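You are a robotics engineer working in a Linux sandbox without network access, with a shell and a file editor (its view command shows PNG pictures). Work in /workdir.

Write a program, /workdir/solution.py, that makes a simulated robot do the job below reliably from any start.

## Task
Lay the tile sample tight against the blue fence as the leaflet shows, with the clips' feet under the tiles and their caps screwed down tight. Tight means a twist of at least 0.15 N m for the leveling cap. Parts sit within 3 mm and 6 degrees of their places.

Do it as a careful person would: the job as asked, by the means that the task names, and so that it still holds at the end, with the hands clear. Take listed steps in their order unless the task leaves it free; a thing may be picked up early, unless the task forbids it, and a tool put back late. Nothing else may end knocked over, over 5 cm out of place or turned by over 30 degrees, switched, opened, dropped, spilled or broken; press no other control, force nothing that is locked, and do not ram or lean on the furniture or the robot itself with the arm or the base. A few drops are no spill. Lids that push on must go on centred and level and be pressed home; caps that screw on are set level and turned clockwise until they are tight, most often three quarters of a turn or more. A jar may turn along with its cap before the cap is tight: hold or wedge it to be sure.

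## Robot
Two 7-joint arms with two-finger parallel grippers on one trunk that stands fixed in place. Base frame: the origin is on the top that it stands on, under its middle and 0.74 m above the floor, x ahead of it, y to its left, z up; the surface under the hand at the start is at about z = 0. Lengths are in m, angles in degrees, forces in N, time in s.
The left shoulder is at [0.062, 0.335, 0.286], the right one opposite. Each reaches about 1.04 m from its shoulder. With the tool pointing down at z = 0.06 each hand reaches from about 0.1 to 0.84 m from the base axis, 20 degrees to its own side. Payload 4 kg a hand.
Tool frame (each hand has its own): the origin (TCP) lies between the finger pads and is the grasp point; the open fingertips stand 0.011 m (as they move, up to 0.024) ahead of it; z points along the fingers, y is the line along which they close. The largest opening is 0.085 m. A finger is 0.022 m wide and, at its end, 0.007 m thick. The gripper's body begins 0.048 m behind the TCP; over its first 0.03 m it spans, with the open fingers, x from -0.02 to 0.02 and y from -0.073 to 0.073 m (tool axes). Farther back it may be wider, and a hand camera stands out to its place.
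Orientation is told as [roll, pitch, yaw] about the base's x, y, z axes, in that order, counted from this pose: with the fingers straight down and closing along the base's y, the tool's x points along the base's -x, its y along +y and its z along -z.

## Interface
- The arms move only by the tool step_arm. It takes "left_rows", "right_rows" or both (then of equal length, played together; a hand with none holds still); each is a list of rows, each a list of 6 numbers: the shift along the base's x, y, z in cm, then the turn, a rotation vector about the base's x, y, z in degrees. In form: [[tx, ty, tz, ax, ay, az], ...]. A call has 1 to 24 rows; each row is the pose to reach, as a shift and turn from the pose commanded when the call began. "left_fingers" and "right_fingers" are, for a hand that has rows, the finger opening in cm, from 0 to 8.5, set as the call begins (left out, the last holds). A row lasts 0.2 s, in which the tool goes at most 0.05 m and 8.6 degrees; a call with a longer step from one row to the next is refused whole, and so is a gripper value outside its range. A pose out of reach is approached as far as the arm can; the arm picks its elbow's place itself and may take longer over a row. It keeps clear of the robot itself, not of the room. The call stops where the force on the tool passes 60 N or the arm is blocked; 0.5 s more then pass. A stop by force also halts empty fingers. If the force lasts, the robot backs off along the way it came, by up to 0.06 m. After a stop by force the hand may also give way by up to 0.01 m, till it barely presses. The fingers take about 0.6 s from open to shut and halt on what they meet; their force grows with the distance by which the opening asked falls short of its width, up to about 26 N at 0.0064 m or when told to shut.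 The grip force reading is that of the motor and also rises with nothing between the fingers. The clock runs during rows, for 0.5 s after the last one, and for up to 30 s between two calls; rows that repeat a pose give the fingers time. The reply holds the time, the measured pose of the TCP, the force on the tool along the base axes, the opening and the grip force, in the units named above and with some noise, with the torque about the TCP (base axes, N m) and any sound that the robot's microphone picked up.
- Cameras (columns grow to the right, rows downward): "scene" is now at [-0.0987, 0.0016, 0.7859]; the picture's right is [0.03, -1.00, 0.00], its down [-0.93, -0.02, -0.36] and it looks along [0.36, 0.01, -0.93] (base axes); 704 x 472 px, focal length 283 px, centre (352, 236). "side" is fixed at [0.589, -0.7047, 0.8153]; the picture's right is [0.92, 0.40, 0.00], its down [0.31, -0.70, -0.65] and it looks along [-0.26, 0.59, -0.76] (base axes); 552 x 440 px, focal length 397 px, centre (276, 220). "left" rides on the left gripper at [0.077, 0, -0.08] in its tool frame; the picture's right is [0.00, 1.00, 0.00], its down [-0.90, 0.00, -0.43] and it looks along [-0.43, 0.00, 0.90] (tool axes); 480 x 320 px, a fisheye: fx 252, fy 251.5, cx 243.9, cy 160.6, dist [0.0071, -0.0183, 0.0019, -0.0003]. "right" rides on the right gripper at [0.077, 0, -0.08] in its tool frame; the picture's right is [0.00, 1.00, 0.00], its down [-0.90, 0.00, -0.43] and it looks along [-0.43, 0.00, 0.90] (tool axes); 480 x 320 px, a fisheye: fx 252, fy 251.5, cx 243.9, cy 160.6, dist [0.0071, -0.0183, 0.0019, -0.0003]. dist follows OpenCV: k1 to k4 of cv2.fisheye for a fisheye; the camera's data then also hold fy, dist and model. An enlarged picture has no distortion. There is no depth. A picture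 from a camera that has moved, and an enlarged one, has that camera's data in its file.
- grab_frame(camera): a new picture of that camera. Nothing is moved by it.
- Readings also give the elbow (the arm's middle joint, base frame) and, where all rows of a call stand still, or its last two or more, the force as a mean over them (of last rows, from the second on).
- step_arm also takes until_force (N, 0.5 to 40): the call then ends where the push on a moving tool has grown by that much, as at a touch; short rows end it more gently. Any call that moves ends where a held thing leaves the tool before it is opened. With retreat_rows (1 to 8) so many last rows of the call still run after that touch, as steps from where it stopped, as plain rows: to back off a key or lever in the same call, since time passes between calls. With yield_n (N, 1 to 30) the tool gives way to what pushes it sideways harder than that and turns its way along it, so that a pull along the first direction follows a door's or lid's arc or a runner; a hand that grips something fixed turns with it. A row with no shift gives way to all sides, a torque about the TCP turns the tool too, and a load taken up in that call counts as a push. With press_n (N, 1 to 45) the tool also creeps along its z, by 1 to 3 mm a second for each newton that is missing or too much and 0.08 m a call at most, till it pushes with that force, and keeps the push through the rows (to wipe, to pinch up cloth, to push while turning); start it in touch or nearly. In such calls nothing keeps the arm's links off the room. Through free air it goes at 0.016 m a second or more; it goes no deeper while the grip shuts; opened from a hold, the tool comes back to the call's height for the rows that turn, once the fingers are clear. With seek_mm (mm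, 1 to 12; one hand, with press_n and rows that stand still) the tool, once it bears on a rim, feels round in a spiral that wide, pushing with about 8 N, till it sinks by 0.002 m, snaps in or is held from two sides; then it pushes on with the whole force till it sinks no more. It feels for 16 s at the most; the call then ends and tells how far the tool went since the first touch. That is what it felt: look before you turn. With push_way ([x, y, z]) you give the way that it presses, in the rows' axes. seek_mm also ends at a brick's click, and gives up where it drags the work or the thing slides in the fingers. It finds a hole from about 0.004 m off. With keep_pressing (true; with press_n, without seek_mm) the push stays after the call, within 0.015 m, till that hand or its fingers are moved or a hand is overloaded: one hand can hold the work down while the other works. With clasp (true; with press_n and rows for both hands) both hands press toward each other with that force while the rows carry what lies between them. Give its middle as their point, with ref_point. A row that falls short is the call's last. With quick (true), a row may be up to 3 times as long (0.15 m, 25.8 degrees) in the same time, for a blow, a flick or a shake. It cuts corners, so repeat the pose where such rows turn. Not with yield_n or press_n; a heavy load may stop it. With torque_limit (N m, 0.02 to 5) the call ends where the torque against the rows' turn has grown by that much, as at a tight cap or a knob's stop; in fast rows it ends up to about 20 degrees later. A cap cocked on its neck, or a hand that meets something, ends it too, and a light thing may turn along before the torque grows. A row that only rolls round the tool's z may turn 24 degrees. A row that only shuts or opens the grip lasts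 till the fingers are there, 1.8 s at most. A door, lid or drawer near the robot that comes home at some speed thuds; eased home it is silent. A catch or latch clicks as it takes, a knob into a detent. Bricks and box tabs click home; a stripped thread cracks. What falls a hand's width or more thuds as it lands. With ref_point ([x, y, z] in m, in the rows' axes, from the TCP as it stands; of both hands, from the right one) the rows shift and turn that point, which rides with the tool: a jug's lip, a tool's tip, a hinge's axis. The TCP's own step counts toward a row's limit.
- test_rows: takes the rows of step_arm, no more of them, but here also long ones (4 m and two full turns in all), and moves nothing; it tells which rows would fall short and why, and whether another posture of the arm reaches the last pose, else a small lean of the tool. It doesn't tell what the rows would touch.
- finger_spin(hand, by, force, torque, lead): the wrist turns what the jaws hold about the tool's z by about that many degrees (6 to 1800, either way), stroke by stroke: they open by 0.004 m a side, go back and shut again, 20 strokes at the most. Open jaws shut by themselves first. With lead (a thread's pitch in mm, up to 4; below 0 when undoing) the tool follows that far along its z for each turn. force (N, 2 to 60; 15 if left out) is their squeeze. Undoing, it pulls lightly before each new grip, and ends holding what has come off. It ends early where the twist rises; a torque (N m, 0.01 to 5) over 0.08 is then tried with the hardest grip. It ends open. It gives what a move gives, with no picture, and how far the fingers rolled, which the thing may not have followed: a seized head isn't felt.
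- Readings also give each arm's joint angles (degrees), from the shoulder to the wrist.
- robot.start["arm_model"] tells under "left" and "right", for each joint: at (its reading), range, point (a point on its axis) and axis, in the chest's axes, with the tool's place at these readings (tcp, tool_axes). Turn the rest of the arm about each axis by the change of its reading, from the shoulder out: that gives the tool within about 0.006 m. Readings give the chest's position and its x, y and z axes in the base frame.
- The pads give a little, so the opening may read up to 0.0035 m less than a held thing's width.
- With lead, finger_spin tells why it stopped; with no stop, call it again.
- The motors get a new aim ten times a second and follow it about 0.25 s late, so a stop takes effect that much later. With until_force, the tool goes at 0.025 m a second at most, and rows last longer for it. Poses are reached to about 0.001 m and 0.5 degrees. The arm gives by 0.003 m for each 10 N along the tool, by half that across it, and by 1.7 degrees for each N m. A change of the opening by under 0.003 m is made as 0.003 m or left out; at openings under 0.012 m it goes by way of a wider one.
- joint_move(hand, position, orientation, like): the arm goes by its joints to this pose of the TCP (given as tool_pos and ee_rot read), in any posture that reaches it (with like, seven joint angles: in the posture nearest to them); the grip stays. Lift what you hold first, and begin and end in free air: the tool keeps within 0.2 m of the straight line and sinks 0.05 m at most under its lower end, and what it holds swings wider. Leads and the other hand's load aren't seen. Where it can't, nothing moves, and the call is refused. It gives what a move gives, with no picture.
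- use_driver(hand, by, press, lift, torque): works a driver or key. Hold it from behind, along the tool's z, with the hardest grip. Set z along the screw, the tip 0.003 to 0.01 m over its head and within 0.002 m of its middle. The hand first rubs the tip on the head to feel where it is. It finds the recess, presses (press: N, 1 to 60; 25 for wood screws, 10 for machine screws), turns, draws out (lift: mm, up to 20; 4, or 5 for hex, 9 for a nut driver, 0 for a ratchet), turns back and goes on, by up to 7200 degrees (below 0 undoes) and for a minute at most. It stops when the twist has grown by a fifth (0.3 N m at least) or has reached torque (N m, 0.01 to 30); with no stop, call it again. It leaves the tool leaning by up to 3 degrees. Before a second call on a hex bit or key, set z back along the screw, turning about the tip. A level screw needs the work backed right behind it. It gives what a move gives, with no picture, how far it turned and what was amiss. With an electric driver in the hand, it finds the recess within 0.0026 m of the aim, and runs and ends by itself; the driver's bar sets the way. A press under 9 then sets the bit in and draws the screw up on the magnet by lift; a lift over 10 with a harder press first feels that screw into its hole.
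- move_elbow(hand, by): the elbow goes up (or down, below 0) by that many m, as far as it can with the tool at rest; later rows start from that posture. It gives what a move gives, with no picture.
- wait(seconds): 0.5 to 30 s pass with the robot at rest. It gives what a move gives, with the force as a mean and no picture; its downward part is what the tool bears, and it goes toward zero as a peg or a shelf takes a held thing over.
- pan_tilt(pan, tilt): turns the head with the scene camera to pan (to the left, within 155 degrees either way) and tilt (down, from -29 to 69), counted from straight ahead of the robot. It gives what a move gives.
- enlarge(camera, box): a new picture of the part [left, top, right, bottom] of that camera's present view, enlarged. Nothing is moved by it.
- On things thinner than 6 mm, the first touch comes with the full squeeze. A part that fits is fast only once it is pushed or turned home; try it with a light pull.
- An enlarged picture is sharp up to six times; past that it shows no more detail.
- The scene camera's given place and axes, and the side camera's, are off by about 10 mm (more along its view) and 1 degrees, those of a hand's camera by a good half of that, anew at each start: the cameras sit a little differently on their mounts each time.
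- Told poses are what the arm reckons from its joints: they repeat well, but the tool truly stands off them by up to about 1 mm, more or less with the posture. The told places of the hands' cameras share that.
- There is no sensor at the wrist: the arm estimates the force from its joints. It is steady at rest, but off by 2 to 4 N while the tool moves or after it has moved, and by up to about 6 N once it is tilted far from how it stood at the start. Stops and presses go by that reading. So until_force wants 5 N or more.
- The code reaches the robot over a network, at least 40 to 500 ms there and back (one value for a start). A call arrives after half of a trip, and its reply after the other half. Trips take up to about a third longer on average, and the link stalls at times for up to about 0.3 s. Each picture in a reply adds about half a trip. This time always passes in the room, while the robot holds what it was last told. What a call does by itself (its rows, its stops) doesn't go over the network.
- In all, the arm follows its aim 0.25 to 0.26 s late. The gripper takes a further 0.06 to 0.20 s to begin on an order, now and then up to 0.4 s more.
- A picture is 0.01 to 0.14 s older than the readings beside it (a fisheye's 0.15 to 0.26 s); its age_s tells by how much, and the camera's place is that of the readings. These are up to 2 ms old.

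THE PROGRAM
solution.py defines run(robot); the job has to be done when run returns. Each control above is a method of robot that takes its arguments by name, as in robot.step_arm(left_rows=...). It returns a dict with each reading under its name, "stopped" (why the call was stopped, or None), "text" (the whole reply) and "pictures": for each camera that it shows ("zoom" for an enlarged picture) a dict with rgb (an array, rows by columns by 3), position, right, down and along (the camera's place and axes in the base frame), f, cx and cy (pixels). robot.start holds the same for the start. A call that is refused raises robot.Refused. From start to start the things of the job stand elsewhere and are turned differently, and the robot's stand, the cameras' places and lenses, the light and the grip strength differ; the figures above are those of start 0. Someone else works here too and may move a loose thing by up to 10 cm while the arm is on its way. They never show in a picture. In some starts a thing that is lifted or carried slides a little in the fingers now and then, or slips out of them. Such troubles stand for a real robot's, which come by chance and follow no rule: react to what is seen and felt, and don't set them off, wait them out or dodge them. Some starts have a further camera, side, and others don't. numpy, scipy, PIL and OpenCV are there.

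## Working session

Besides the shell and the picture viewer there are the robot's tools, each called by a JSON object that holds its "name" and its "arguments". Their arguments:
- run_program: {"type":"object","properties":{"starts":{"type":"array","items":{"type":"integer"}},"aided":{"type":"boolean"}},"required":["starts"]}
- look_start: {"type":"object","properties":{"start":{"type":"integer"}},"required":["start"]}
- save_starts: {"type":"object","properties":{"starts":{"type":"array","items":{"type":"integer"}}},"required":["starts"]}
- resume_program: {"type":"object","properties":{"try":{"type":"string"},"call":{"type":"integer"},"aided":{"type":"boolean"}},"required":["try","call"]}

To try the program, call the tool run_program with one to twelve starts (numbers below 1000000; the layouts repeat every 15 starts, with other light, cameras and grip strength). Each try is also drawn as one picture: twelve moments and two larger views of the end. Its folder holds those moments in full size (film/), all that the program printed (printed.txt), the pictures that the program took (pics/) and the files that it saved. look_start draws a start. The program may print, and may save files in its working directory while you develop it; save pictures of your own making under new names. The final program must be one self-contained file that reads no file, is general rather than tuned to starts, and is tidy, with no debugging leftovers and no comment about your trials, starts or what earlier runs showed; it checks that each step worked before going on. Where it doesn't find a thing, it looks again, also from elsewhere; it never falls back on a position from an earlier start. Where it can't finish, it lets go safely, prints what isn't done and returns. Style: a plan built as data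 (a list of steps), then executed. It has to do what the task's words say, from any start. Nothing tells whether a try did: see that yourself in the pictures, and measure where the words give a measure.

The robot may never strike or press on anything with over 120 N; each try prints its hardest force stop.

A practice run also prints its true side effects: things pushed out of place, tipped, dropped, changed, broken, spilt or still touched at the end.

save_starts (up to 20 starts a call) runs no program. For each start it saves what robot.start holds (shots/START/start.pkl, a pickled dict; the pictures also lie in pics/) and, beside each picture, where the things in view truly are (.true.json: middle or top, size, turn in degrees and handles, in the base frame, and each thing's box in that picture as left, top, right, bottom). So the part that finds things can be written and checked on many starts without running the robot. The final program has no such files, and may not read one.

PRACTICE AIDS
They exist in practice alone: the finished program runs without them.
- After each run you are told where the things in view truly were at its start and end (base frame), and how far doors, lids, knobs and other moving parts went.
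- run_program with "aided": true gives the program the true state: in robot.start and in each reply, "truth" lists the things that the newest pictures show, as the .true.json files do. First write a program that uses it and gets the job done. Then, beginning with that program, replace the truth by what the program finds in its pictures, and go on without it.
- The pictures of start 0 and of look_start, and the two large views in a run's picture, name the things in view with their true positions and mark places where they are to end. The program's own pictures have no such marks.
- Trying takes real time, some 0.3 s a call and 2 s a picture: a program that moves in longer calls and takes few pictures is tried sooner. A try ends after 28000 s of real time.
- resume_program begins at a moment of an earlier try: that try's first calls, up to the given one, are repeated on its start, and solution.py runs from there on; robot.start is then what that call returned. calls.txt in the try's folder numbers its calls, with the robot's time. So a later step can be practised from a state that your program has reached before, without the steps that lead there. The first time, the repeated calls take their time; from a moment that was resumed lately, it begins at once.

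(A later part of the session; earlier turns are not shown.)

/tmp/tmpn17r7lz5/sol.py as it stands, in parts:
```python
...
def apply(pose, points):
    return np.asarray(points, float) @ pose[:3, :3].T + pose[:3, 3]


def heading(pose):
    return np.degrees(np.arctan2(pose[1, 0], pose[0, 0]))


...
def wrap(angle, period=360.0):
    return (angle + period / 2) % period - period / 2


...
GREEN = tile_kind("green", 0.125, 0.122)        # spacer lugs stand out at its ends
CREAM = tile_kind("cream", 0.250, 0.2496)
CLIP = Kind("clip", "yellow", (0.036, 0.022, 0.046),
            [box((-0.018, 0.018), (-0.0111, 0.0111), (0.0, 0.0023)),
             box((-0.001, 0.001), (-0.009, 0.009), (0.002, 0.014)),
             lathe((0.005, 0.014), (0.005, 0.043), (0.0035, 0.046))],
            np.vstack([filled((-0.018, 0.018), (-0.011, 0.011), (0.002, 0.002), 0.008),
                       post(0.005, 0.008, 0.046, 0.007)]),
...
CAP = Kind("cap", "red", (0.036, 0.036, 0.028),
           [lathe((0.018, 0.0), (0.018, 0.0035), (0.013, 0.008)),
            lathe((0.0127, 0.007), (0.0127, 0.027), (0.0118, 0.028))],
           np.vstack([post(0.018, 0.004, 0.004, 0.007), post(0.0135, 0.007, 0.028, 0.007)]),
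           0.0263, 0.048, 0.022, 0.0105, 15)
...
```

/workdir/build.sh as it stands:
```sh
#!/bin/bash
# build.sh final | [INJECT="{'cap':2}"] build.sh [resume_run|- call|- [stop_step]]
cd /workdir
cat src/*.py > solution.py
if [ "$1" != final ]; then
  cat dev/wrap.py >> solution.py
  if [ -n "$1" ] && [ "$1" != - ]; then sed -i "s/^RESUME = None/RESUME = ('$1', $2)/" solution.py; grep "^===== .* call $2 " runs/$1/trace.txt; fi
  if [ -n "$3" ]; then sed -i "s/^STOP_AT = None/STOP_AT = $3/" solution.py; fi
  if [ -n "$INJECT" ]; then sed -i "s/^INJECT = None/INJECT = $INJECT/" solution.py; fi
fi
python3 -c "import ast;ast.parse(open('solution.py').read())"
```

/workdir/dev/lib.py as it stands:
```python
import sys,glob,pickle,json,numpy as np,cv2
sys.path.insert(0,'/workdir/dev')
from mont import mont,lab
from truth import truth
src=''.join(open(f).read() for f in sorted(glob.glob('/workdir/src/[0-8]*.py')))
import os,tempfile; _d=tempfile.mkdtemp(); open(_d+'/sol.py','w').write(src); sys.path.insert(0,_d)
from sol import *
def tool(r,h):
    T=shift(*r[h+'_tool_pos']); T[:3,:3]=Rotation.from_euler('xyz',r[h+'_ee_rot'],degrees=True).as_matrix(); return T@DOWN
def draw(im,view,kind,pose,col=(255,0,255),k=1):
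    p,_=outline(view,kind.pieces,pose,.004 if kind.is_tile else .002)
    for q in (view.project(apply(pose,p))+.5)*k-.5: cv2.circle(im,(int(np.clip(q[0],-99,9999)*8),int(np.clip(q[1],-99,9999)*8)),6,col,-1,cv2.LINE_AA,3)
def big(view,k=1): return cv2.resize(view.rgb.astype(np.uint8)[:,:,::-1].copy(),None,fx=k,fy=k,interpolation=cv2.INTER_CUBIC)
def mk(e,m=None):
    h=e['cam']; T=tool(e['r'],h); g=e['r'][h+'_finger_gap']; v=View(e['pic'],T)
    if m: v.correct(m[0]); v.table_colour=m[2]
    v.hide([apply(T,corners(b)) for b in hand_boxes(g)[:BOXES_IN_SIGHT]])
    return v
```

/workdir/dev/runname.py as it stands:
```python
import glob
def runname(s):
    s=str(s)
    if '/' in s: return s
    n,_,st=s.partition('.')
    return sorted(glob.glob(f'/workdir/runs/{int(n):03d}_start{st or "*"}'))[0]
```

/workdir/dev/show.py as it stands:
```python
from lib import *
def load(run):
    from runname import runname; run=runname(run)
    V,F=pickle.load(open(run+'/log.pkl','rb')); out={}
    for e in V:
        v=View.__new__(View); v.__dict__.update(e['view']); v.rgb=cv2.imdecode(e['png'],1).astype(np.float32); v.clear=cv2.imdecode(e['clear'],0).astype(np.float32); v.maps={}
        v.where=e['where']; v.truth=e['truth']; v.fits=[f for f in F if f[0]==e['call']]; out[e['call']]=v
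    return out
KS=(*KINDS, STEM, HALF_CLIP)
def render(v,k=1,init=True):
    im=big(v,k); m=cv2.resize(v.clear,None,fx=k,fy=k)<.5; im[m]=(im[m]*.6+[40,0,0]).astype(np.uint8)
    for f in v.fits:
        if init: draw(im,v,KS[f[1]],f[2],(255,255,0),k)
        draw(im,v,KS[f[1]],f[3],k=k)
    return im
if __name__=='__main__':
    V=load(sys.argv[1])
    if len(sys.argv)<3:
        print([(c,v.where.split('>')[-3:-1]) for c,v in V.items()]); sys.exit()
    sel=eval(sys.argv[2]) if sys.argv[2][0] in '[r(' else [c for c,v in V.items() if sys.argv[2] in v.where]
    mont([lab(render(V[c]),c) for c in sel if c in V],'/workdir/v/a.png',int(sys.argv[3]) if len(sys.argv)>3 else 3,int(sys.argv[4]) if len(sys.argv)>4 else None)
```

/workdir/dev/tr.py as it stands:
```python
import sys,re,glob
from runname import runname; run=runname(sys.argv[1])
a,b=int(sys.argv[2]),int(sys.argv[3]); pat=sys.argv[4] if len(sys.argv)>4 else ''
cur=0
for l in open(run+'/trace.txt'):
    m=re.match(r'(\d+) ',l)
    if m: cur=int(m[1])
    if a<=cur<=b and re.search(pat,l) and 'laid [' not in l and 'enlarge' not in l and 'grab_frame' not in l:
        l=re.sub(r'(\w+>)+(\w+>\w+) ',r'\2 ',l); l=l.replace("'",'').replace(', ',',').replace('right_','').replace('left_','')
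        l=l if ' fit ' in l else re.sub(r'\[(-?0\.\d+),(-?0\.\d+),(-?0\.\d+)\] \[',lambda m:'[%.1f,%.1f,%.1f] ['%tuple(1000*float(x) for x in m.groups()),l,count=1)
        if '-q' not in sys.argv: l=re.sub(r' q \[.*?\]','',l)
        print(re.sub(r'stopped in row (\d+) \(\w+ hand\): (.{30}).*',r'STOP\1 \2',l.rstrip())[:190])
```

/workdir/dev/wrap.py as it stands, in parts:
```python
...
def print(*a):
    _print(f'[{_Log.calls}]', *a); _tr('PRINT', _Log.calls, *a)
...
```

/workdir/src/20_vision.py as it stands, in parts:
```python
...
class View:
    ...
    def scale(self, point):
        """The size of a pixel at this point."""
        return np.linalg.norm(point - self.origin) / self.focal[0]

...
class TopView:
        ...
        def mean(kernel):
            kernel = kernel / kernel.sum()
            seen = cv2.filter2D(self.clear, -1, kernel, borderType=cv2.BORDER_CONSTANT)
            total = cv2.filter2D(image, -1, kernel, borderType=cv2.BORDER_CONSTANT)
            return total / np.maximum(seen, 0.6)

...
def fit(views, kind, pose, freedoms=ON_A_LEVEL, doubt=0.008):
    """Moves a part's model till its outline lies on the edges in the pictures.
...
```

```bash
cd /workdir; python3 dev/tr.py 40.47 211 236 | cut -c1-200; echo; python3 dev/tr.py 40.39 128 184 | cut -c1-200
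```

```text
    fit cream tile agree 1.00 sight 0.89 moved [0.5,-0.1,0.0] [0.0,0.0,0.0] err [-0.4,0.3,0.5] yaw -0.0 tilt 0.0/0
===== step 6 slide clip 1 under the cream tile call 211 t 360 real 351
213 364s L travel>follow 10 {fingers: 3.4} [134.8,-26.9,109.0] [0.1,-24.1,-177.1] F [2.3,-0.1,1.1] Tz 0.05 g 0.0344
TAKE 214 left (cl,[0.102,-0.028,0.023]) lean 24 slant 24 width 0.0097 opening 0.034 direct True
215 367s L take>follow 4 {fingers: 3.4} [121.3,-27.2,77.1] [0.1,-24.2,-177.2] F [1.8,0.3,1.9] Tz -0.01 g 0.0344
    fit clip agree 0.97 sight 1.00 moved [-0.2,-0.2,0.0] [0.0,0.0,-1.1] err [-1.0,0.3,0.0] yaw -1.0 tilt 0.0/0
217 370s L lower>bear 10 {until_force: 6.0} [106.1,-28.2,43.2] [0.1,-24.2,-177.2] F [2.4,-0.9,2.0] Tz -0.07 g 0.0344
218 372s L take>fingers 1 {fingers: 0} [106.0,-28.1,43.2] [0.1,-24.2,-177.2] F [2.2,-0.7,2.5] Tz -0.05 g 0.0096
219 373s L glide>follow 5  [138.0,-27.0,115.2] [0.1,-24.2,-177.2] F [0.9,-0.1,0.0] Tz 0.07 g 0.0096
221 378s L travel>follow 17  [404.2,253.4,115.0] [0.4,-24.2,-74.5] F [-0.6,-2.3,0.4] Tz -0.01 g 0.0096
    fit clip agree 0.76 sight 0.60 moved [0.1,-0.3,0.1] [0.0,0.0,0.5] err [0.5,0.3,-0.1] yaw 0.3 tilt 0.3/0
    fit clip agree 0.97 sight 0.61 moved [1.2,-3.1,-3.0] [-1.9,-0.5,0.8] err [1.5,-2.5,-3.2] yaw 0.6 tilt 2.0/0
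223 380s L glide>follow 4  [403.3,254.7,73.9] [-0.3,-22.2,-74.7] F [-0.7,-1.8,2.0] Tz 0.24 g 0.0096
224 382s L lower>bear 5 {until_force: 6.0} [403.4,254.9,58.9] [-0.2,-22.4,-74.8] F [-1.6,-1.8,6.1] Tz 0.14 g 0.0096
225 383s L stand_clip>bear 1  [403.4,254.8,58.9] [-0.2,-22.4,-74.8] F [-1.1,-1.9,5.4] Tz 0.14 g 0.0096
226 384s L release>fingers 1 {fingers: 2.07} [403.4,255.1,57.9] [-0.2,-22.3,-74.8] F [-1.0,-1.9,2.6] Tz 0.13 g 0.0204
227 386s L slide_clip>fingers 1 {fingers: 0} [403.5,255.1,58.3] [-0.1,-22.4,-74.8] F [-0.6,-2.2,3.1] Tz 0.14 g 0.0096
228 388s L slide_clip>bear 8 {until_force: 15} [418.4,238.5,59.2] [-0.2,-22.0,-74.9] F [-4.9,-0.1,3.3] Tz 0.13 g 0.0096
229 389s L slide_clip>fingers 1 {fingers: 2.07} [418.4,238.5,59.1] [-0.2,-22.1,-74.9] F [-1.2,-1.5,-0.5] Tz 0.11 g 0.0204
230 391s L glide>follow 3  [419.8,238.1,97.7] [-0.1,-22.1,-74.9] F [-0.1,-2.7,-0.6] Tz -0.07 g 0.0204
232 396s L travel>follow 23 {fingers: 2.07} [422.1,231.8,95.4] [0.1,-0.1,134.8] F [0.0,-1.6,1.5] Tz -0.16 g 0.0204
    fit clip agree 0.50 sight 1.00 moved [-3.1,5.3,0.0] [0.0,0.0,0.6] err [0.9,-2.8,-4.0] yaw -5.5 tilt 0.0/0
PRINT 233 Setback in "slide clip 1 under the cream tile": the clip doesnt stand where it was put.
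===== recover call 233 t 396 real 390
234 398s L let_go>fingers 1 {fingers: 3.04} [422.1,231.9,95.4] [0.2,-0.1,134.9] F [0.0,-1.6,1.4] Tz -0.16 g 0.0304
236 400s L travel>follow 4 {fingers: 7.0} [392.9,256.9,190.3] [0.0,0.2,140.1] F [0.7,-0.7,0.3] Tz -0.19 g 0.0704

    fit green tile agree 1.00 sight 1.00 moved [-0.2,-0.1,0.0] [0.0,0.0,0.1] err [0.8,0.5,0.5] yaw 0.4 tilt 0.0/0
===== step 3 slide clip 1 under the first row call 128 t 208 real 206
130 210s L travel>follow 7 {fingers: 3.4} [194.8,-151.6,106.4] [-0.3,0.2,-177.0] F [1.0,0.3,0.1] Tz -0.05 g 0.0339
TAKE 131 left (cl,[0.197,-0.152,0.023]) lean 0 slant 0 width 0.0097 opening 0.034 direct True
132 213s L take>follow 4 {fingers: 3.4} [197.4,-151.3,75.0] [0.3,0.1,-176.5] F [0.2,-1.1,1.1] Tz 0.09 g 0.0339
    fit clip agree 0.99 sight 1.00 moved [-0.1,-0.0,0.0] [0.0,0.0,0.4] err [1.1,0.5,0.0] yaw 0.0 tilt 0.0/0
134 216s L lower>bear 9 {until_force: 6.0} [197.1,-151.0,41.8] [0.2,0.1,-176.5] F [0.5,-0.7,2.2] Tz 0.12 g 0.0339
135 217s L take>fingers 1 {fingers: 0} [197.1,-151.0,41.9] [0.2,0.1,-176.5] F [0.4,-0.6,2.3] Tz 0.13 g 0.0096
136 218s L glide>follow 5  [196.9,-151.1,114.1] [0.2,0.1,-176.5] F [-0.1,-0.5,0.0] Tz 0.04 g 0.0096
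138 221s L travel>follow 9  [313.3,113.2,114.0] [0.3,-0.1,179.8] F [-1.1,-0.8,0.0] Tz -0.12 g 0.0096
    fit clip agree 0.98 sight 0.41 moved [-0.7,-0.6,0.0] [-0.0,0.1,-0.3] err [-0.5,-0.5,0.1] yaw 0.1 tilt 0.3/0
    fit clip agree 1.00 sight 0.40 moved [-2.0,-0.5,-2.4] [-0.0,-0.4,-0.1] err [-1.8,-0.4,-2.3] yaw 0.2 tilt 0.2/0
140 223s L glide>follow 4  [313.9,114.2,69.9] [0.2,0.3,-179.7] F [1.3,-0.7,1.2] Tz 0.0 g 0.0096
141 224s L lower>bear 5 {until_force: 6.0} [314.2,113.8,56.7] [0.2,0.3,-179.7] F [0.7,0.4,3.0] Tz 0.09 g 0.0096 STOP5 the force on the tool changed 
142 225s L lower>bear 1  [314.0,113.6,57.9] [0.2,0.3,-179.7] F [0.8,0.1,1.3] Tz 0.05 g 0.0096
143 226s L lower>bear 2 {until_force: 6.0} [314.4,113.6,57.0] [0.2,0.3,-179.7] F [0.3,-0.1,1.8] Tz 0.0 g 0.0096 STOP2 the force on the tool changed 
144 227s L stand_clip>bear 1  [314.2,113.6,60.9] [0.2,0.4,-179.7] F [0.7,0.0,-0.3] Tz -0.05 g 0.0096
145 228s L glide>follow 2  [314.0,113.2,60.5] [0.2,0.0,179.9] F [0.9,-0.1,0.0] Tz -0.03 g 0.0096
146 229s L lower>bear 2 {until_force: 6.0} [313.8,112.9,56.6] [0.2,0.1,179.9] F [1.0,-0.7,1.2] Tz 0.04 g 0.0096 STOP2 the force on the tool changed 
147 230s L lower>bear 1  [313.7,113.1,57.9] [0.2,0.1,179.9] F [0.7,-0.5,0.1] Tz 0.03 g 0.0096
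148 231s L lower>bear 2 {until_force: 6.0} [314.2,112.7,56.8] [0.2,0.1,179.9] F [0.3,-0.5,0.9] Tz 0.09 g 0.0096 STOP2 the force on the tool changed 
149 232s L stand_clip>bear 2  [313.7,113.0,60.5] [0.2,0.1,179.9] F [0.6,-0.2,-1.1] Tz -0.05 g 0.0096
150 233s L glide>follow 2  [313.9,115.3,60.7] [0.2,0.1,179.9] F [0.9,-0.8,-0.7] Tz -0.02 g 0.0096
151 234s L lower>bear 2 {until_force: 6.0} [313.7,115.1,56.8] [0.2,0.0,179.9] F [0.8,-0.1,1.3] Tz 0.08 g 0.0096 STOP2 the force on the tool changed 
152 235s L lower>bear 1  [313.7,115.2,57.8] [0.2,0.1,179.9] F [0.8,0.0,-0.3] Tz 0.06 g 0.0096
153 236s L lower>bear 2 {until_force: 6.0} [313.7,115.2,56.5] [0.2,0.1,179.9] F [0.6,0.1,0.4] Tz 0.05 g 0.0096 STOP2 the force on the tool changed 
154 237s L stand_clip>bear 1  [313.7,115.0,61.0] [0.2,0.1,179.9] F [0.2,0.2,-1.3] Tz 0.0 g 0.0096
155 238s L glide>follow 2  [313.7,111.8,60.5] [0.2,0.1,-179.6] F [0.3,1.0,-0.5] Tz 0.0 g 0.0096
156 239s L lower>bear 2 {until_force: 6.0} [313.7,112.3,56.6] [0.2,0.1,-179.6] F [0.1,0.6,1.5] Tz 0.01 g 0.0096 STOP2 the force on the tool changed 
157 240s L lower>bear 1  [313.6,112.2,57.5] [0.2,0.1,-179.6] F [0.1,0.5,0.1] Tz -0.01 g 0.0096
158 241s L lower>bear 2 {until_force: 6.0} [314.0,112.0,56.5] [0.3,0.1,-179.6] F [-0.1,0.2,0.7] Tz 0.07 g 0.0096 STOP2 the force on the tool changed 
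159 241s L stand_clip>bear 1  [313.3,112.2,60.5] [0.3,0.1,-179.6] F [0.2,0.1,-1.2] Tz 0.03 g 0.0096
160 242s L glide>follow 2  [314.1,115.8,61.2] [0.2,0.1,179.9] F [-0.2,-0.1,-0.2] Tz 0.07 g 0.0096
161 244s L lower>bear 2 {until_force: 6.0} [313.6,115.7,56.4] [0.2,0.0,179.9] F [0.2,0.2,2.0] Tz 0.18 g 0.0096 STOP2 the force on the tool changed 
162 244s L lower>bear 1  [313.9,115.7,57.3] [0.2,0.0,179.9] F [0.4,0.1,0.3] Tz 0.15 g 0.0096
163 245s L lower>bear 2 {until_force: 6.0} [313.9,115.6,56.5] [0.2,0.0,179.9] F [0.6,-0.1,0.9] Tz 0.09 g 0.0096 STOP2 the force on the tool changed 
164 246s L stand_clip>bear 1  [313.7,115.7,61.1] [0.2,0.1,179.9] F [0.2,-0.1,-0.9] Tz 0.03 g 0.0096
165 247s L glide>follow 2  [314.0,114.4,60.5] [0.2,0.2,-176.7] F [-0.3,-0.1,0.0] Tz 0.02 g 0.0096
166 248s L lower>bear 2 {until_force: 6.0} [314.0,114.1,56.3] [0.2,0.2,-176.8] F [-0.1,0.1,2.2] Tz 0.08 g 0.0096 STOP2 the force on the tool changed 
167 249s L lower>bear 1  [314.2,114.0,57.3] [0.2,0.3,-176.8] F [0.2,-0.1,0.8] Tz 0.07 g 0.0096
168 250s L lower>bear 2 {until_force: 6.0} [314.3,114.0,56.3] [0.2,0.3,-176.8] F [0.2,-0.1,1.8] Tz 0.09 g 0.0096 STOP2 the force on the tool changed 
169 251s L stand_clip>bear 2  [314.0,114.2,60.3] [0.2,0.3,-176.8] F [0.2,-0.1,-0.7] Tz 0.04 g 0.0096
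170 252s L glide>follow 2  [314.0,114.0,61.4] [0.2,0.3,177.3] F [0.3,-0.1,-0.8] Tz 0.07 g 0.0096
171 253s L lower>bear 2 {until_force: 6.0} [313.8,114.0,56.1] [0.2,0.3,177.4] F [-0.4,0.0,1.9] Tz 0.06 g 0.0096 STOP2 the force on the tool changed 
172 254s L lower>bear 1  [314.0,114.1,57.3] [0.2,0.3,177.4] F [-0.4,-0.3,0.3] Tz 0.01 g 0.0096
173 255s L lower>bear 1 {until_force: 6.0} [314.1,113.7,56.1] [0.2,0.3,177.4] F [-0.6,0.0,0.8] Tz 0.02 g 0.0096 STOP1 the force on the tool changed 
174 256s L stand_clip>bear 1  [314.2,113.7,56.1] [0.2,0.3,177.4] F [-0.4,0.0,0.6] Tz 0.02 g 0.0096
175 257s L release>fingers 1 {fingers: 2.07} [313.1,113.8,56.2] [0.2,0.3,177.4] F [0.2,-0.1,0.3] Tz -0.03 g 0.0211
176 258s L slide_clip>fingers 1 {fingers: 0} [313.1,113.8,56.2] [0.2,0.3,177.4] F [0.3,-0.1,0.6] Tz -0.02 g 0.0096
177 260s L slide_clip>bear 8 {until_force: 15} [322.9,114.3,58.1] [-0.2,-0.4,176.8] F [-0.7,1.1,1.2] Tz -0.07 g 0.0096 STOP8 the force on the tool changed 
178 261s L slide_clip>fingers 1 {fingers: 2.07} [323.2,114.4,56.5] [0.2,0.1,177.4] F [-0.2,0.4,-0.4] Tz -0.03 g 0.0211
179 262s L glide>follow 3  [323.0,113.6,96.3] [0.3,0.2,177.4] F [-0.2,-1.0,-0.9] Tz -0.06 g 0.0211
181 263s L travel>follow 2 {fingers: 2.07} [336.1,113.8,95.9] [-0.1,0.1,-179.9] F [-1.1,-0.9,-0.1] Tz 0.17 g 0.0211
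    fit clip agree 0.32 sight 1.00 moved [-3.4,1.2,0.0] [0.0,0.0,0.1] err [13.8,3.6,-2.0] yaw 0.5 tilt 0.0/9
PRINT 182 Setback in "slide clip 1 under the first row": the clip doesnt stand where it was put.
===== recover call 182 t 263 real 267
183 264s L let_go>fingers 1 {fingers: 3.11} [336.5,113.7,96.2] [-0.1,0.1,-179.9] F [-0.4,-1.0,-0.1] Tz 0.11 g 0.0312
```

```bash
cd /workdir; python3 dev/tr.py 40.39 236 282 | cut -c1-170; echo; python3 dev/tr.py 40.42 212 264 | cut -c1-170
```

```text
    fit green tile agree 1.00 sight 1.00 moved [0.2,-0.1,0.0] [0.0,0.0,0.1] err [0.4,0.4,0.5] yaw 0.5 tilt 0.0/0
===== step 3 slide clip 1 under the first row call 236 t 336 real 336
238 338s L travel>follow 8 {fingers: 3.4} [399.4,240.6,106.6] [-0.1,0.0,-149.9] F [-1.1,-1.6,1.5] Tz 0.05 g 0.0339
TAKE 239 left (cl,[0.4,0.241,0.023]) lean 0 slant 0 width 0.0097 opening 0.034 direct True
240 340s L take>follow 4 {fingers: 3.4} [399.9,240.4,75.4] [-0.1,0.1,-151.5] F [0.5,-1.1,1.7] Tz 0.06 g 0.0339
    fit clip agree 0.99 sight 1.00 moved [0.4,-0.4,0.0] [0.0,0.0,0.9] err [-0.0,0.5,0.0] yaw 0.4 tilt 0.0/0
242 343s L lower>bear 9 {until_force: 6.0} [400.0,240.6,41.8] [-0.1,0.1,-151.5] F [0.3,-0.8,3.0] Tz 0.07 g 0.0339
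243 344s L take>fingers 1 {fingers: 0} [400.1,240.6,41.8] [-0.1,0.1,-151.5] F [0.4,-0.7,3.0] Tz 0.07 g 0.0096
244 346s L glide>follow 5  [399.8,240.9,113.8] [-0.1,0.1,-151.5] F [-0.2,0.4,0.4] Tz 0.0 g 0.0096
246 348s L travel>follow 6  [313.0,112.7,114.2] [0.1,0.2,179.4] F [0.9,0.4,-0.6] Tz 0.0 g 0.0096
    fit clip agree 1.00 sight 0.41 moved [-0.4,-0.5,-0.0] [-0.0,0.1,0.5] err [-0.6,0.1,-0.6] yaw 0.7 tilt 0.2/0
    fit clip agree 0.98 sight 0.42 moved [-1.8,-0.4,-2.5] [-0.0,-0.6,0.6] err [-1.9,0.3,-3.1] yaw 0.8 tilt 0.7/0
248 349s L glide>follow 4  [313.9,113.9,69.2] [0.0,0.1,179.1] F [0.4,-1.2,1.8] Tz 0.15 g 0.0096
249 351s L lower>bear 5 {until_force: 6.0} [313.8,114.7,56.8] [0.0,0.1,179.1] F [-0.2,-1.2,2.5] Tz 0.06 g 0.0096 STOP5 the force on the tool changed 
250 352s L lower>bear 1  [313.9,113.3,58.0] [0.0,0.1,179.1] F [-0.1,-0.6,1.7] Tz 0.03 g 0.0096
251 353s L lower>bear 2 {until_force: 6.0} [314.3,113.5,53.6] [0.0,0.1,179.1] F [-0.3,-0.7,2.4] Tz 0.07 g 0.0096 STOP2 the force on the tool changed 
252 354s L stand_clip>bear 1  [314.3,113.5,53.6] [0.0,0.1,179.1] F [-0.2,-0.6,2.4] Tz 0.07 g 0.0096
253 355s L release>fingers 1 {fingers: 2.07} [314.0,113.8,53.8] [0.0,0.1,179.1] F [0.0,-0.7,1.6] Tz 0.03 g 0.0203
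254 356s L slide_clip>fingers 1 {fingers: 0} [313.9,113.8,53.8] [0.0,0.1,179.1] F [-0.1,-0.6,1.5] Tz 0.03 g 0.0096
255 358s L slide_clip>bear 8 {until_force: 15} [337.2,113.7,53.8] [-0.1,0.0,179.1] F [-2.5,0.2,1.2] Tz 0.03 g 0.0096
256 359s L slide_clip>fingers 1 {fingers: 2.07} [337.7,113.7,53.6] [-0.1,0.0,179.1] F [-1.1,0.2,0.4] Tz 0.06 g 0.0203
257 361s L glide>follow 4  [337.4,113.9,96.1] [0.0,0.1,179.1] F [0.3,-0.2,-0.6] Tz -0.06 g 0.0203
259 362s L travel>follow 2 {fingers: 2.07} [337.4,113.4,95.8] [-0.1,0.0,-179.7] F [0.2,0.0,-0.2] Tz -0.03 g 0.0203
    fit clip agree 1.00 sight 1.00 moved [0.0,0.5,0.0] [0.0,0.0,0.1] err [0.2,0.9,0.0] yaw 0.5 tilt 0.0/0
===== step 4 slide clip 2 under the first row call 260 t 362 real 366
262 366s L travel>follow 14 {fingers: 3.4} [125.7,-151.0,106.9] [0.0,-0.2,93.6] F [0.1,0.7,0.5] Tz 0.04 g 0.0344
TAKE 263 left (cl,[0.126,-0.151,0.023]) lean 0 slant 0 width 0.0097 opening 0.034 direct True
264 368s L take>follow 4 {fingers: 3.4} [125.9,-151.6,75.5] [0.1,-0.2,93.2] F [0.6,0.5,0.0] Tz 0.1 g 0.0344
    fit clip agree 0.97 sight 1.00 moved [-0.6,-0.1,0.0] [0.0,0.0,1.0] err [0.4,0.7,0.0] yaw 0.1 tilt 0.0/0
266 371s L lower>bear 9 {until_force: 6.0} [126.0,-151.2,41.4] [0.1,-0.2,93.2] F [-0.3,0.0,1.9] Tz -0.01 g 0.0344
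267 372s L take>fingers 1 {fingers: 0} [126.0,-151.3,41.4] [0.1,-0.2,93.2] F [-0.3,0.0,1.9] Tz -0.01 g 0.0096
268 374s L glide>follow 5  [126.2,-151.1,113.4] [0.1,-0.2,93.2] F [-1.3,-0.4,0.8] Tz -0.04 g 0.0096
270 378s L travel>follow 14  [314.6,-11.9,113.9] [0.1,-0.1,179.4] F [-1.4,0.3,0.0] Tz 0.14 g 0.0096
    fit clip agree 0.89 sight 0.41 moved [-0.5,-0.1,0.0] [0.0,0.1,-0.1] err [0.1,0.0,-0.5] yaw 0.2 tilt 0.0/0
    fit clip agree 0.98 sight 0.41 moved [-1.9,-0.4,-2.7] [-0.0,-0.6,-0.0] err [-1.3,-0.3,-3.2] yaw 0.3 tilt 0.7/0
272 379s L glide>follow 4  [313.7,-11.7,69.2] [0.0,-0.2,179.7] F [0.7,0.3,0.9] Tz 0.04 g 0.0096
273 381s L lower>bear 5 {until_force: 6.0} [314.4,-11.6,53.5] [0.0,-0.2,179.7] F [0.7,0.1,2.9] Tz 0.02 g 0.0096
274 381s L stand_clip>bear 1  [314.3,-11.5,53.5] [0.0,-0.2,179.7] F [1.0,-0.2,3.2] Tz 0.03 g 0.0096
275 382s L release>fingers 1 {fingers: 2.07} [314.2,-11.3,53.2] [0.0,-0.2,179.7] F [0.3,0.2,1.5] Tz 0.03 g 0.0203
276 383s L slide_clip>fingers 1 {fingers: 0} [314.2,-11.3,53.1] [0.0,-0.2,179.7] F [0.4,0.2,1.5] Tz 0.03 g 0.0096
277 386s L slide_clip>bear 8 {until_force: 15} [337.2,-11.6,53.0] [0.0,-0.3,179.7] F [-2.4,-0.1,1.7] Tz -0.02 g 0.0096
278 386s L slide_clip>fingers 1 {fingers: 2.07} [337.5,-11.6,53.0] [0.0,-0.2,179.7] F [-1.3,-0.1,0.9] Tz -0.02 g 0.0203
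279 388s L glide>follow 4  [337.8,-11.7,96.0] [0.0,-0.2,179.7] F [0.5,0.1,-0.2] Tz 0.03 g 0.0203
281 389s L travel>follow 2 {fingers: 2.07} [337.5,-11.6,95.8] [0.0,0.3,-179.8] F [0.2,-0.4,0.2] Tz 0.1 g 0.0203
    fit clip agree 1.00 sight 1.00 moved [-0.5,-0.4,0.0] [0.0,0.0,-0.0] err [0.5,-0.0,0.0] yaw 0.3 tilt 0.0/0
===== step 5 lay the cream tile call 282 t 389 real 394

    fit cream tile agree 1.00 sight 0.89 moved [-0.1,0.5,0.0] [0.0,0.0,0.0] err [0.5,0.8,0.5] yaw 0.1 tilt 0.0/0
===== step 6 slide clip 1 under the cream tile call 212 t 330 real 320
214 334s L travel>follow 11 {fingers: 3.4} [174.2,-322.1,108.1] [-0.2,-11.9,-173.7] F [1.0,-1.0,1.1] Tz -0.2 g 0.0337
TAKE 215 left (cl,[0.158,-0.325,0.023]) lean 12 slant 12 width 0.0097 opening 0.034 direct True
216 336s L take>follow 4 {fingers: 3.4} [167.6,-323.9,76.8] [-0.1,-11.9,-173.2] F [0.1,1.8,-1.4] Tz 0.05 g 0.0337
    fit clip agree 0.98 sight 1.00 moved [0.1,-0.3,0.0] [0.0,0.0,-0.7] err [0.2,-0.1,0.0] yaw -0.7 tilt 0.0/0
218 339s L lower>bear 9 {until_force: 6.0} [159.2,-324.3,41.6] [-0.2,-11.9,-173.2] F [1.5,1.0,-0.5] Tz 0.02 g 0.0337
219 340s L take>fingers 1 {fingers: 0} [159.3,-324.4,42.0] [-0.1,-11.9,-173.2] F [1.6,0.9,-0.2] Tz 0.01 g 0.0096
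220 342s L glide>follow 5  [175.1,-323.0,114.0] [-0.1,-11.9,-173.2] F [-1.6,-0.1,-0.3] Tz 0.01 g 0.0096
222 346s L travel>follow 13  [261.9,113.0,113.4] [-0.2,-12.0,150.4] F [0.8,0.1,1.6] Tz -0.04 g 0.0096
    fit clip agree 1.00 sight 0.50 moved [-0.6,0.1,0.1] [0.0,0.0,6.6] err [-0.7,0.7,-0.5] yaw -1.4 tilt 0.2/1
    fit clip agree 0.98 sight 0.51 moved [-1.3,0.5,-0.7] [-0.1,-0.2,6.9] err [-1.5,1.1,-1.3] yaw -1.1 tilt 0.2/1
224 348s L glide>follow 4  [261.6,111.5,70.1] [0.2,-12.2,143.9] F [0.7,0.9,0.1] Tz -0.02 g 0.0096
225 350s L lower>bear 5 {until_force: 6.0} [261.4,111.7,56.5] [0.1,-12.2,144.0] F [0.1,0.2,-0.6] Tz -0.04 g 0.0096 STOP5 the force on the tool changed 
226 350s L lower>bear 1  [261.6,111.6,57.8] [0.2,-12.1,144.0] F [1.0,-0.4,-0.2] Tz 0.0 g 0.0096
227 352s L lower>bear 2 {until_force: 6.0} [261.5,111.3,56.8] [0.2,-12.1,143.9] F [0.8,1.3,1.5] Tz -0.09 g 0.0096 STOP2 the force on the tool changed 
228 353s L stand_clip>bear 2  [261.5,111.7,60.6] [0.2,-12.1,144.0] F [-0.1,0.5,-0.8] Tz -0.17 g 0.0096
229 354s L glide>follow 2  [262.6,111.5,61.5] [-0.1,-11.7,144.0] F [1.7,-0.2,-0.8] Tz -0.14 g 0.0096
230 355s L lower>bear 2 {until_force: 6.0} [262.7,110.6,56.8] [-0.1,-11.8,144.0] F [0.7,0.9,0.3] Tz -0.13 g 0.0096 STOP2 the force on the tool changed 
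231 356s L lower>bear 1  [262.6,110.5,57.8] [-0.1,-11.7,144.0] F [1.1,1.4,-1.6] Tz -0.1 g 0.0096
232 357s L lower>bear 2 {until_force: 6.0} [262.7,110.5,56.9] [-0.1,-11.8,144.0] F [2.6,0.9,0.9] Tz -0.04 g 0.0096 STOP2 the force on the tool changed 
233 358s L stand_clip>bear 1  [262.5,111.0,60.4] [-0.1,-11.7,144.0] F [0.7,2.3,-0.2] Tz 0.0 g 0.0096
234 359s L glide>follow 2  [261.7,113.2,61.5] [-0.1,-11.7,144.0] F [1.3,0.7,1.6] Tz -0.03 g 0.0096
235 360s L lower>bear 2 {until_force: 6.0} [261.5,113.0,56.7] [-0.1,-11.8,144.0] F [0.8,1.3,3.3] Tz -0.05 g 0.0096 STOP2 the force on the tool changed 
236 361s L lower>bear 1  [261.5,112.9,57.9] [-0.1,-11.7,144.0] F [1.8,3.5,1.6] Tz 0.01 g 0.0096
237 362s L lower>bear 2 {until_force: 6.0} [261.6,112.8,56.5] [-0.2,-11.8,144.0] F [1.1,1.8,1.8] Tz 0.02 g 0.0096 STOP2 the force on the tool changed 
238 363s L stand_clip>bear 1  [261.8,113.1,60.3] [-0.1,-11.7,144.0] F [-0.6,1.6,0.5] Tz 0.0 g 0.0096
239 364s L glide>follow 2  [261.8,110.3,61.4] [-0.1,-11.7,143.5] F [2.2,1.7,-0.4] Tz 0.03 g 0.0096
240 365s L lower>bear 2 {until_force: 6.0} [262.2,110.2,56.5] [-0.1,-11.8,143.5] F [2.5,-0.1,2.6] Tz -0.08 g 0.0096 STOP2 the force on the tool changed 
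241 366s L lower>bear 1  [262.2,110.3,57.7] [-0.1,-11.7,143.5] F [0.9,0.6,-0.2] Tz -0.11 g 0.0096
242 367s L lower>bear 2 {until_force: 6.0} [262.3,110.4,56.7] [-0.1,-11.7,143.5] F [0.5,-0.5,-0.4] Tz -0.13 g 0.0096 STOP2 the force on the tool changed 
243 368s L stand_clip>bear 2  [262.1,110.2,60.3] [-0.1,-11.7,143.5] F [1.0,0.9,-0.7] Tz -0.12 g 0.0096
244 369s L glide>follow 2  [262.2,113.3,61.3] [-0.6,-12.0,144.1] F [2.0,-1.0,0.5] Tz -0.11 g 0.0096
245 370s L lower>bear 2 {until_force: 6.0} [262.2,113.4,56.6] [-0.5,-12.0,144.1] F [0.3,0.5,0.3] Tz 0.03 g 0.0096 STOP2 the force on the tool changed 
246 371s L lower>bear 1  [262.3,113.4,57.5] [-0.5,-12.0,144.1] F [-0.5,1.5,-1.5] Tz 0.0 g 0.0096
247 372s L lower>bear 2 {until_force: 6.0} [262.3,113.3,56.4] [-0.6,-12.0,144.1] F [1.2,1.9,0.8] Tz 0.05 g 0.0096 STOP2 the force on the tool changed 
248 373s L stand_clip>bear 1  [262.0,113.7,60.8] [-0.5,-12.0,144.1] F [1.9,3.0,-2.2] Tz -0.03 g 0.0096
249 374s L glide>follow 2  [262.3,112.7,61.2] [0.2,-11.9,147.0] F [2.1,2.0,-0.3] Tz -0.05 g 0.0096
250 376s L lower>bear 2 {until_force: 6.0} [261.7,112.4,56.4] [0.2,-12.0,147.0] F [0.3,1.4,2.0] Tz 0.0 g 0.0096 STOP2 the force on the tool changed 
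251 376s L lower>bear 1  [261.7,112.2,57.6] [0.2,-11.9,146.9] F [1.1,2.2,0.2] Tz 0.05 g 0.0096
252 378s L lower>bear 2 {until_force: 6.0} [261.6,112.3,56.5] [0.2,-11.9,147.0] F [3.3,0.6,1.0] Tz 0.07 g 0.0096 STOP2 the force on the tool changed 
253 379s L stand_clip>bear 1  [261.4,112.2,61.1] [0.2,-11.9,146.9] F [1.3,0.9,-1.3] Tz -0.11 g 0.0096
254 380s L glide>follow 2  [262.5,112.1,60.8] [0.3,-12.0,140.9] F [-0.1,2.5,1.2] Tz -0.03 g 0.0096
255 381s L lower>bear 2 {until_force: 6.0} [262.2,112.2,53.3] [0.2,-11.9,140.9] F [0.2,-0.5,-0.1] Tz -0.08 g 0.0096
256 382s L stand_clip>bear 1  [262.2,112.2,53.3] [0.2,-11.9,140.9] F [0.1,-0.5,0.0] Tz -0.08 g 0.0096
257 383s L release>fingers 1 {fingers: 2.07} [262.2,112.2,53.2] [0.2,-11.9,140.9] F [0.1,-0.4,-0.4] Tz -0.08 g 0.0205
258 384s L slide_clip>fingers 1 {fingers: 0} [262.2,112.2,53.2] [0.2,-11.9,140.9] F [0.0,-0.4,-0.6] Tz -0.08 g 0.0096
259 386s L slide_clip>bear 8 {until_force: 15} [284.9,112.0,53.3] [0.3,-12.1,140.9] F [-2.0,-0.4,1.3] Tz 0.02 g 0.0096
260 387s L slide_clip>fingers 1 {fingers: 2.07} [286.0,112.0,53.3] [0.0,-11.7,140.5] F [-0.8,1.3,0.9] Tz -0.02 g 0.0205
261 389s L glide>follow 4  [286.0,112.1,98.0] [0.0,-11.6,140.5] F [0.4,-0.2,-1.2] Tz -0.02 g 0.0205
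263 391s L travel>follow 7 {fingers: 2.07} [285.2,112.4,95.4] [0.0,-0.2,-179.8] F [1.4,1.5,1.3] Tz -0.06 g 0.0205
    fit clip agree 0.98 sight 1.00 moved [-0.4,-0.4,0.0] [0.0,0.0,-0.1] err [0.2,-0.6,0.0] yaw -0.1 tilt 0.0/0
===== step 7 slide clip 2 under the cream tile call 264 t 391 real 384
```

```bash
cd /workdir; python3 dev/show.py 40.39 "[133,139,182,185]" 2 900; python3 dev/show.py 40.39 2>/dev/null | tr ')' '\n' | grep -E "\((1[2-9][0-9])," | tr '\n' ' '
```

```text
, (128, ['inspect_tiles', 'picture'] , (131, ['look', 'picture'] , (133, ['close_view', 'picture'] , (139, ['close_view', 'picture'] , (182, ['close_view', 'picture'] , (186, ['take_stock', 'picture'] , (189, ['study', 'picture'] , (192, ['study', 'picture'] , (197, ['study', 'picture'] 
```

```bash
cd /workdir; cat > dev/bias.py <<'E'
# in-hand / on-stem fits with the plain and the sharp map
from show import *
import collections, lib
sol=sys.modules[fit.__module__]
KN={'short green floor tile':GREEN,'long cream floor tile':CREAM,'leveling clip':CLIP,'leveling cap':CAP}
fe=sol.find_edges
st=collections.defaultdict(list)
for run in sys.argv[1:]:
    for c,v in load(run).items():
        w=v.where.split('>'); w=next((x for x in ('take','carry','look','overview','inspect_cap','inspect_clip','_insp','put_on_cap','reach_cap','tighten') if x in w),w[-1])
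        for n,(_,k,p0,p1,ag,si,a,kw) in enumerate(v.fits):
            kind=KS[k]
            if kind.is_tile or not v.truth: continue
            row=[]
            for s in (1,0):
                sol.find_edges=lambda *x: fe(*x[:-1],s)
                r=fit([v],kind,p0,*a,**kw); m=apply(r.pose,kind.middle)
                T=[t for t in v.truth if t['name'] in KN and KN[t['name']].name==kind.name]
                if not T: break
                t=min(T,key=lambda t:np.linalg.norm(t['centre']-m)); e=(m-t['centre'])*1000
                row+=[r.agreement,e[2],np.hypot(*e[:2]),wrap(heading(r.pose)-t['yaw']-90,180)]
            if row and row[2]<5: st[w,k,n if w=='carry' else 0].append(row+[v.scale(m)*1000])
for k in sorted(st):
    a=np.array(st[k]); print(k,len(a),'px %.2f'%a[:,8].mean())
    for name,b in (('plain',a[:,:4]),('sharp',a[:,4:8])): print('    ',name,'agree',np.percentile(b[:,0],[0,5,25,50]).round(2),'z',np.percentile(b[:,1],[5,50,95]).round(1),'xy',np.percentile(b[:,2],[50,95]).round(1),'yaw',np.percentile(b[:,3],[5,50,95]).round(1) if k[1] in (2,5) else '')
E
./build.sh final; python3 dev/bias.py 39.30 39.31 39.34 35.20 35.21 35.23 35.25 35.26 40.47 40.48 40.37 40.39 40.42
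```

```text
('as_view', 2, 0) 48 px 0.61
     plain agree [0.17 0.23 0.48 0.89] z [-0.8  0.   4.8] xy [1.7 3.1] yaw [-31.5   0.9  58.2]
     sharp agree [0.19 0.23 0.46 0.95] z [-1.2  0.   2. ] xy [1.4 2.9] yaw [-28.3   0.5  58.4]
('as_view', 3, 0) 16 px 0.90
     plain agree [0.29 0.35 0.81 0.94] z [-8.3  0.   1.7] xy [1.4 2.7] yaw 
     sharp agree [0.31 0.36 0.89 0.99] z [-9.7  0.   0.6] xy [1.7 2.6] yaw 
('carry', 2, 0) 58 px 0.26
     plain agree [0.84 0.87 0.89 0.93] z [-0.9 -0.2  0.6] xy [0.9 1.7] yaw [-1.  -0.1  0.9]
     sharp agree [0.76 0.86 0.89 0.93] z [-0.9 -0.2  0.6] xy [1.  1.8] yaw [-1.  -0.   0.9]
('carry', 2, 1) 58 px 0.27
     plain agree [0.86 0.89 0.93 0.98] z [-2.5 -1.5 -0.2] xy [1.4 2.4] yaw [-0.9 -0.1  0.8]
     sharp agree [0.88 0.9  0.93 0.98] z [-3.2 -2.2 -1.1] xy [1.6 2.6] yaw [-0.9 -0.1  0.8]
('carry', 3, 0) 54 px 0.27
     plain agree [0.6  0.72 0.95 0.98] z [-1.1 -0.1  0.4] xy [0.9 1.7] yaw 
     sharp agree [0.6  0.7  0.96 0.98] z [-1.1 -0.1  0.4] xy [0.9 1.7] yaw 
('carry', 3, 1) 54 px 0.27
     plain agree [0.66 0.85 0.96 0.98] z [-1.2 -0.2  0.7] xy [0.9 1.9] yaw 
     sharp agree [0.66 0.84 0.96 0.98] z [-1.2 -0.3  0.7] xy [0.8 1.9] yaw 
('carry', 4, 2) 52 px 0.33
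     plain agree [0.79 0.83 0.85 0.87] z [-0.  0.  0.] xy [0.7 1.9] yaw 
     sharp agree [0.83 0.85 0.85 0.89] z [-0.  0.  0.] xy [0.7 1.8] yaw 
('inspect_cap', 3, 0) 210 px 0.31
     plain agree [0.82 0.89 0.93 0.95] z [-0.9 -0.1  0.7] xy [0.8 1.9] yaw 
     sharp agree [0.84 0.9  0.96 0.97] z [-1.3 -0.4  0.3] xy [0.8 2. ] yaw 
('inspect_clip', 5, 0) 53 px 0.32
     plain agree [0.46 0.88 0.91 0.98] z [-0.  0.  0.] xy [1.  2.1] yaw [-1.1 -0.2  0.6]
     sharp agree [0.5  0.91 0.99 1.  ] z [-0.  0.  0.] xy [1.  2.4] yaw [-0.7 -0.   0.6]
('look', 2, 0) 290 px 0.78
     plain agree [0.21 0.67 0.8  0.9 ] z [0. 0. 0.] xy [1.1 2.6] yaw [-2.6  0.1  2.5]
     sharp agree [0.51 0.85 0.93 0.95] z [0. 0. 0.] xy [1.  2.3] yaw [-1.4  0.1  1.6]
('look', 3, 0) 162 px 0.82
     plain agree [0.6  0.65 0.75 0.84] z [0. 0. 0.] xy [1.2 2.5] yaw 
     sharp agree [0.71 0.78 0.91 0.96] z [0. 0. 0.] xy [1.1 2.4] yaw 
('overview', 2, 0) 146 px 2.75
     plain agree [0.61 0.63 0.81 0.9 ] z [0. 0. 0.] xy [1.4 3.1] yaw [-23.7   0.3  33.3]
     sharp agree [0.54 0.6  0.82 0.93] z [0. 0. 0.] xy [1.3 3.7] yaw [-28.8   0.   36.5]
('overview', 3, 0) 59 px 2.97
     plain agree [0.7  0.95 1.   1.  ] z [0. 0. 0.] xy [1.5 2.9] yaw 
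     sharp agree [0.69 0.93 1.   1.  ] z [0. 0. 0.] xy [1.4 2.9] yaw 
('put_on_cap', 3, 0) 18 px 0.64
     plain agree [0.28 0.32 0.45 0.85] z [-12.2   0.    4.2] xy [1.8 4.1] yaw 
     sharp agree [0.33 0.34 0.44 0.98] z [-12.2   0.    2.8] xy [1.9 4.1] yaw 
('take', 2, 0) 58 px 0.31
     plain agree [0.55 0.89 0.97 0.99] z [0. 0. 0.] xy [0.9 1.8] yaw [-0.7 -0.   0.9]
     sharp agree [0.64 0.89 0.98 0.99] z [0. 0. 0.] xy [1.  1.8] yaw [-0.7  0.   0.8]
('take', 3, 0) 54 px 0.29
     plain agree [0.8  0.86 0.91 0.94] z [0. 0. 0.] xy [0.9 2.1] yaw 
     sharp agree [0.82 0.88 0.93 0.95] z [-0.  0.  0.] xy [0.8 2.1] yaw 
```

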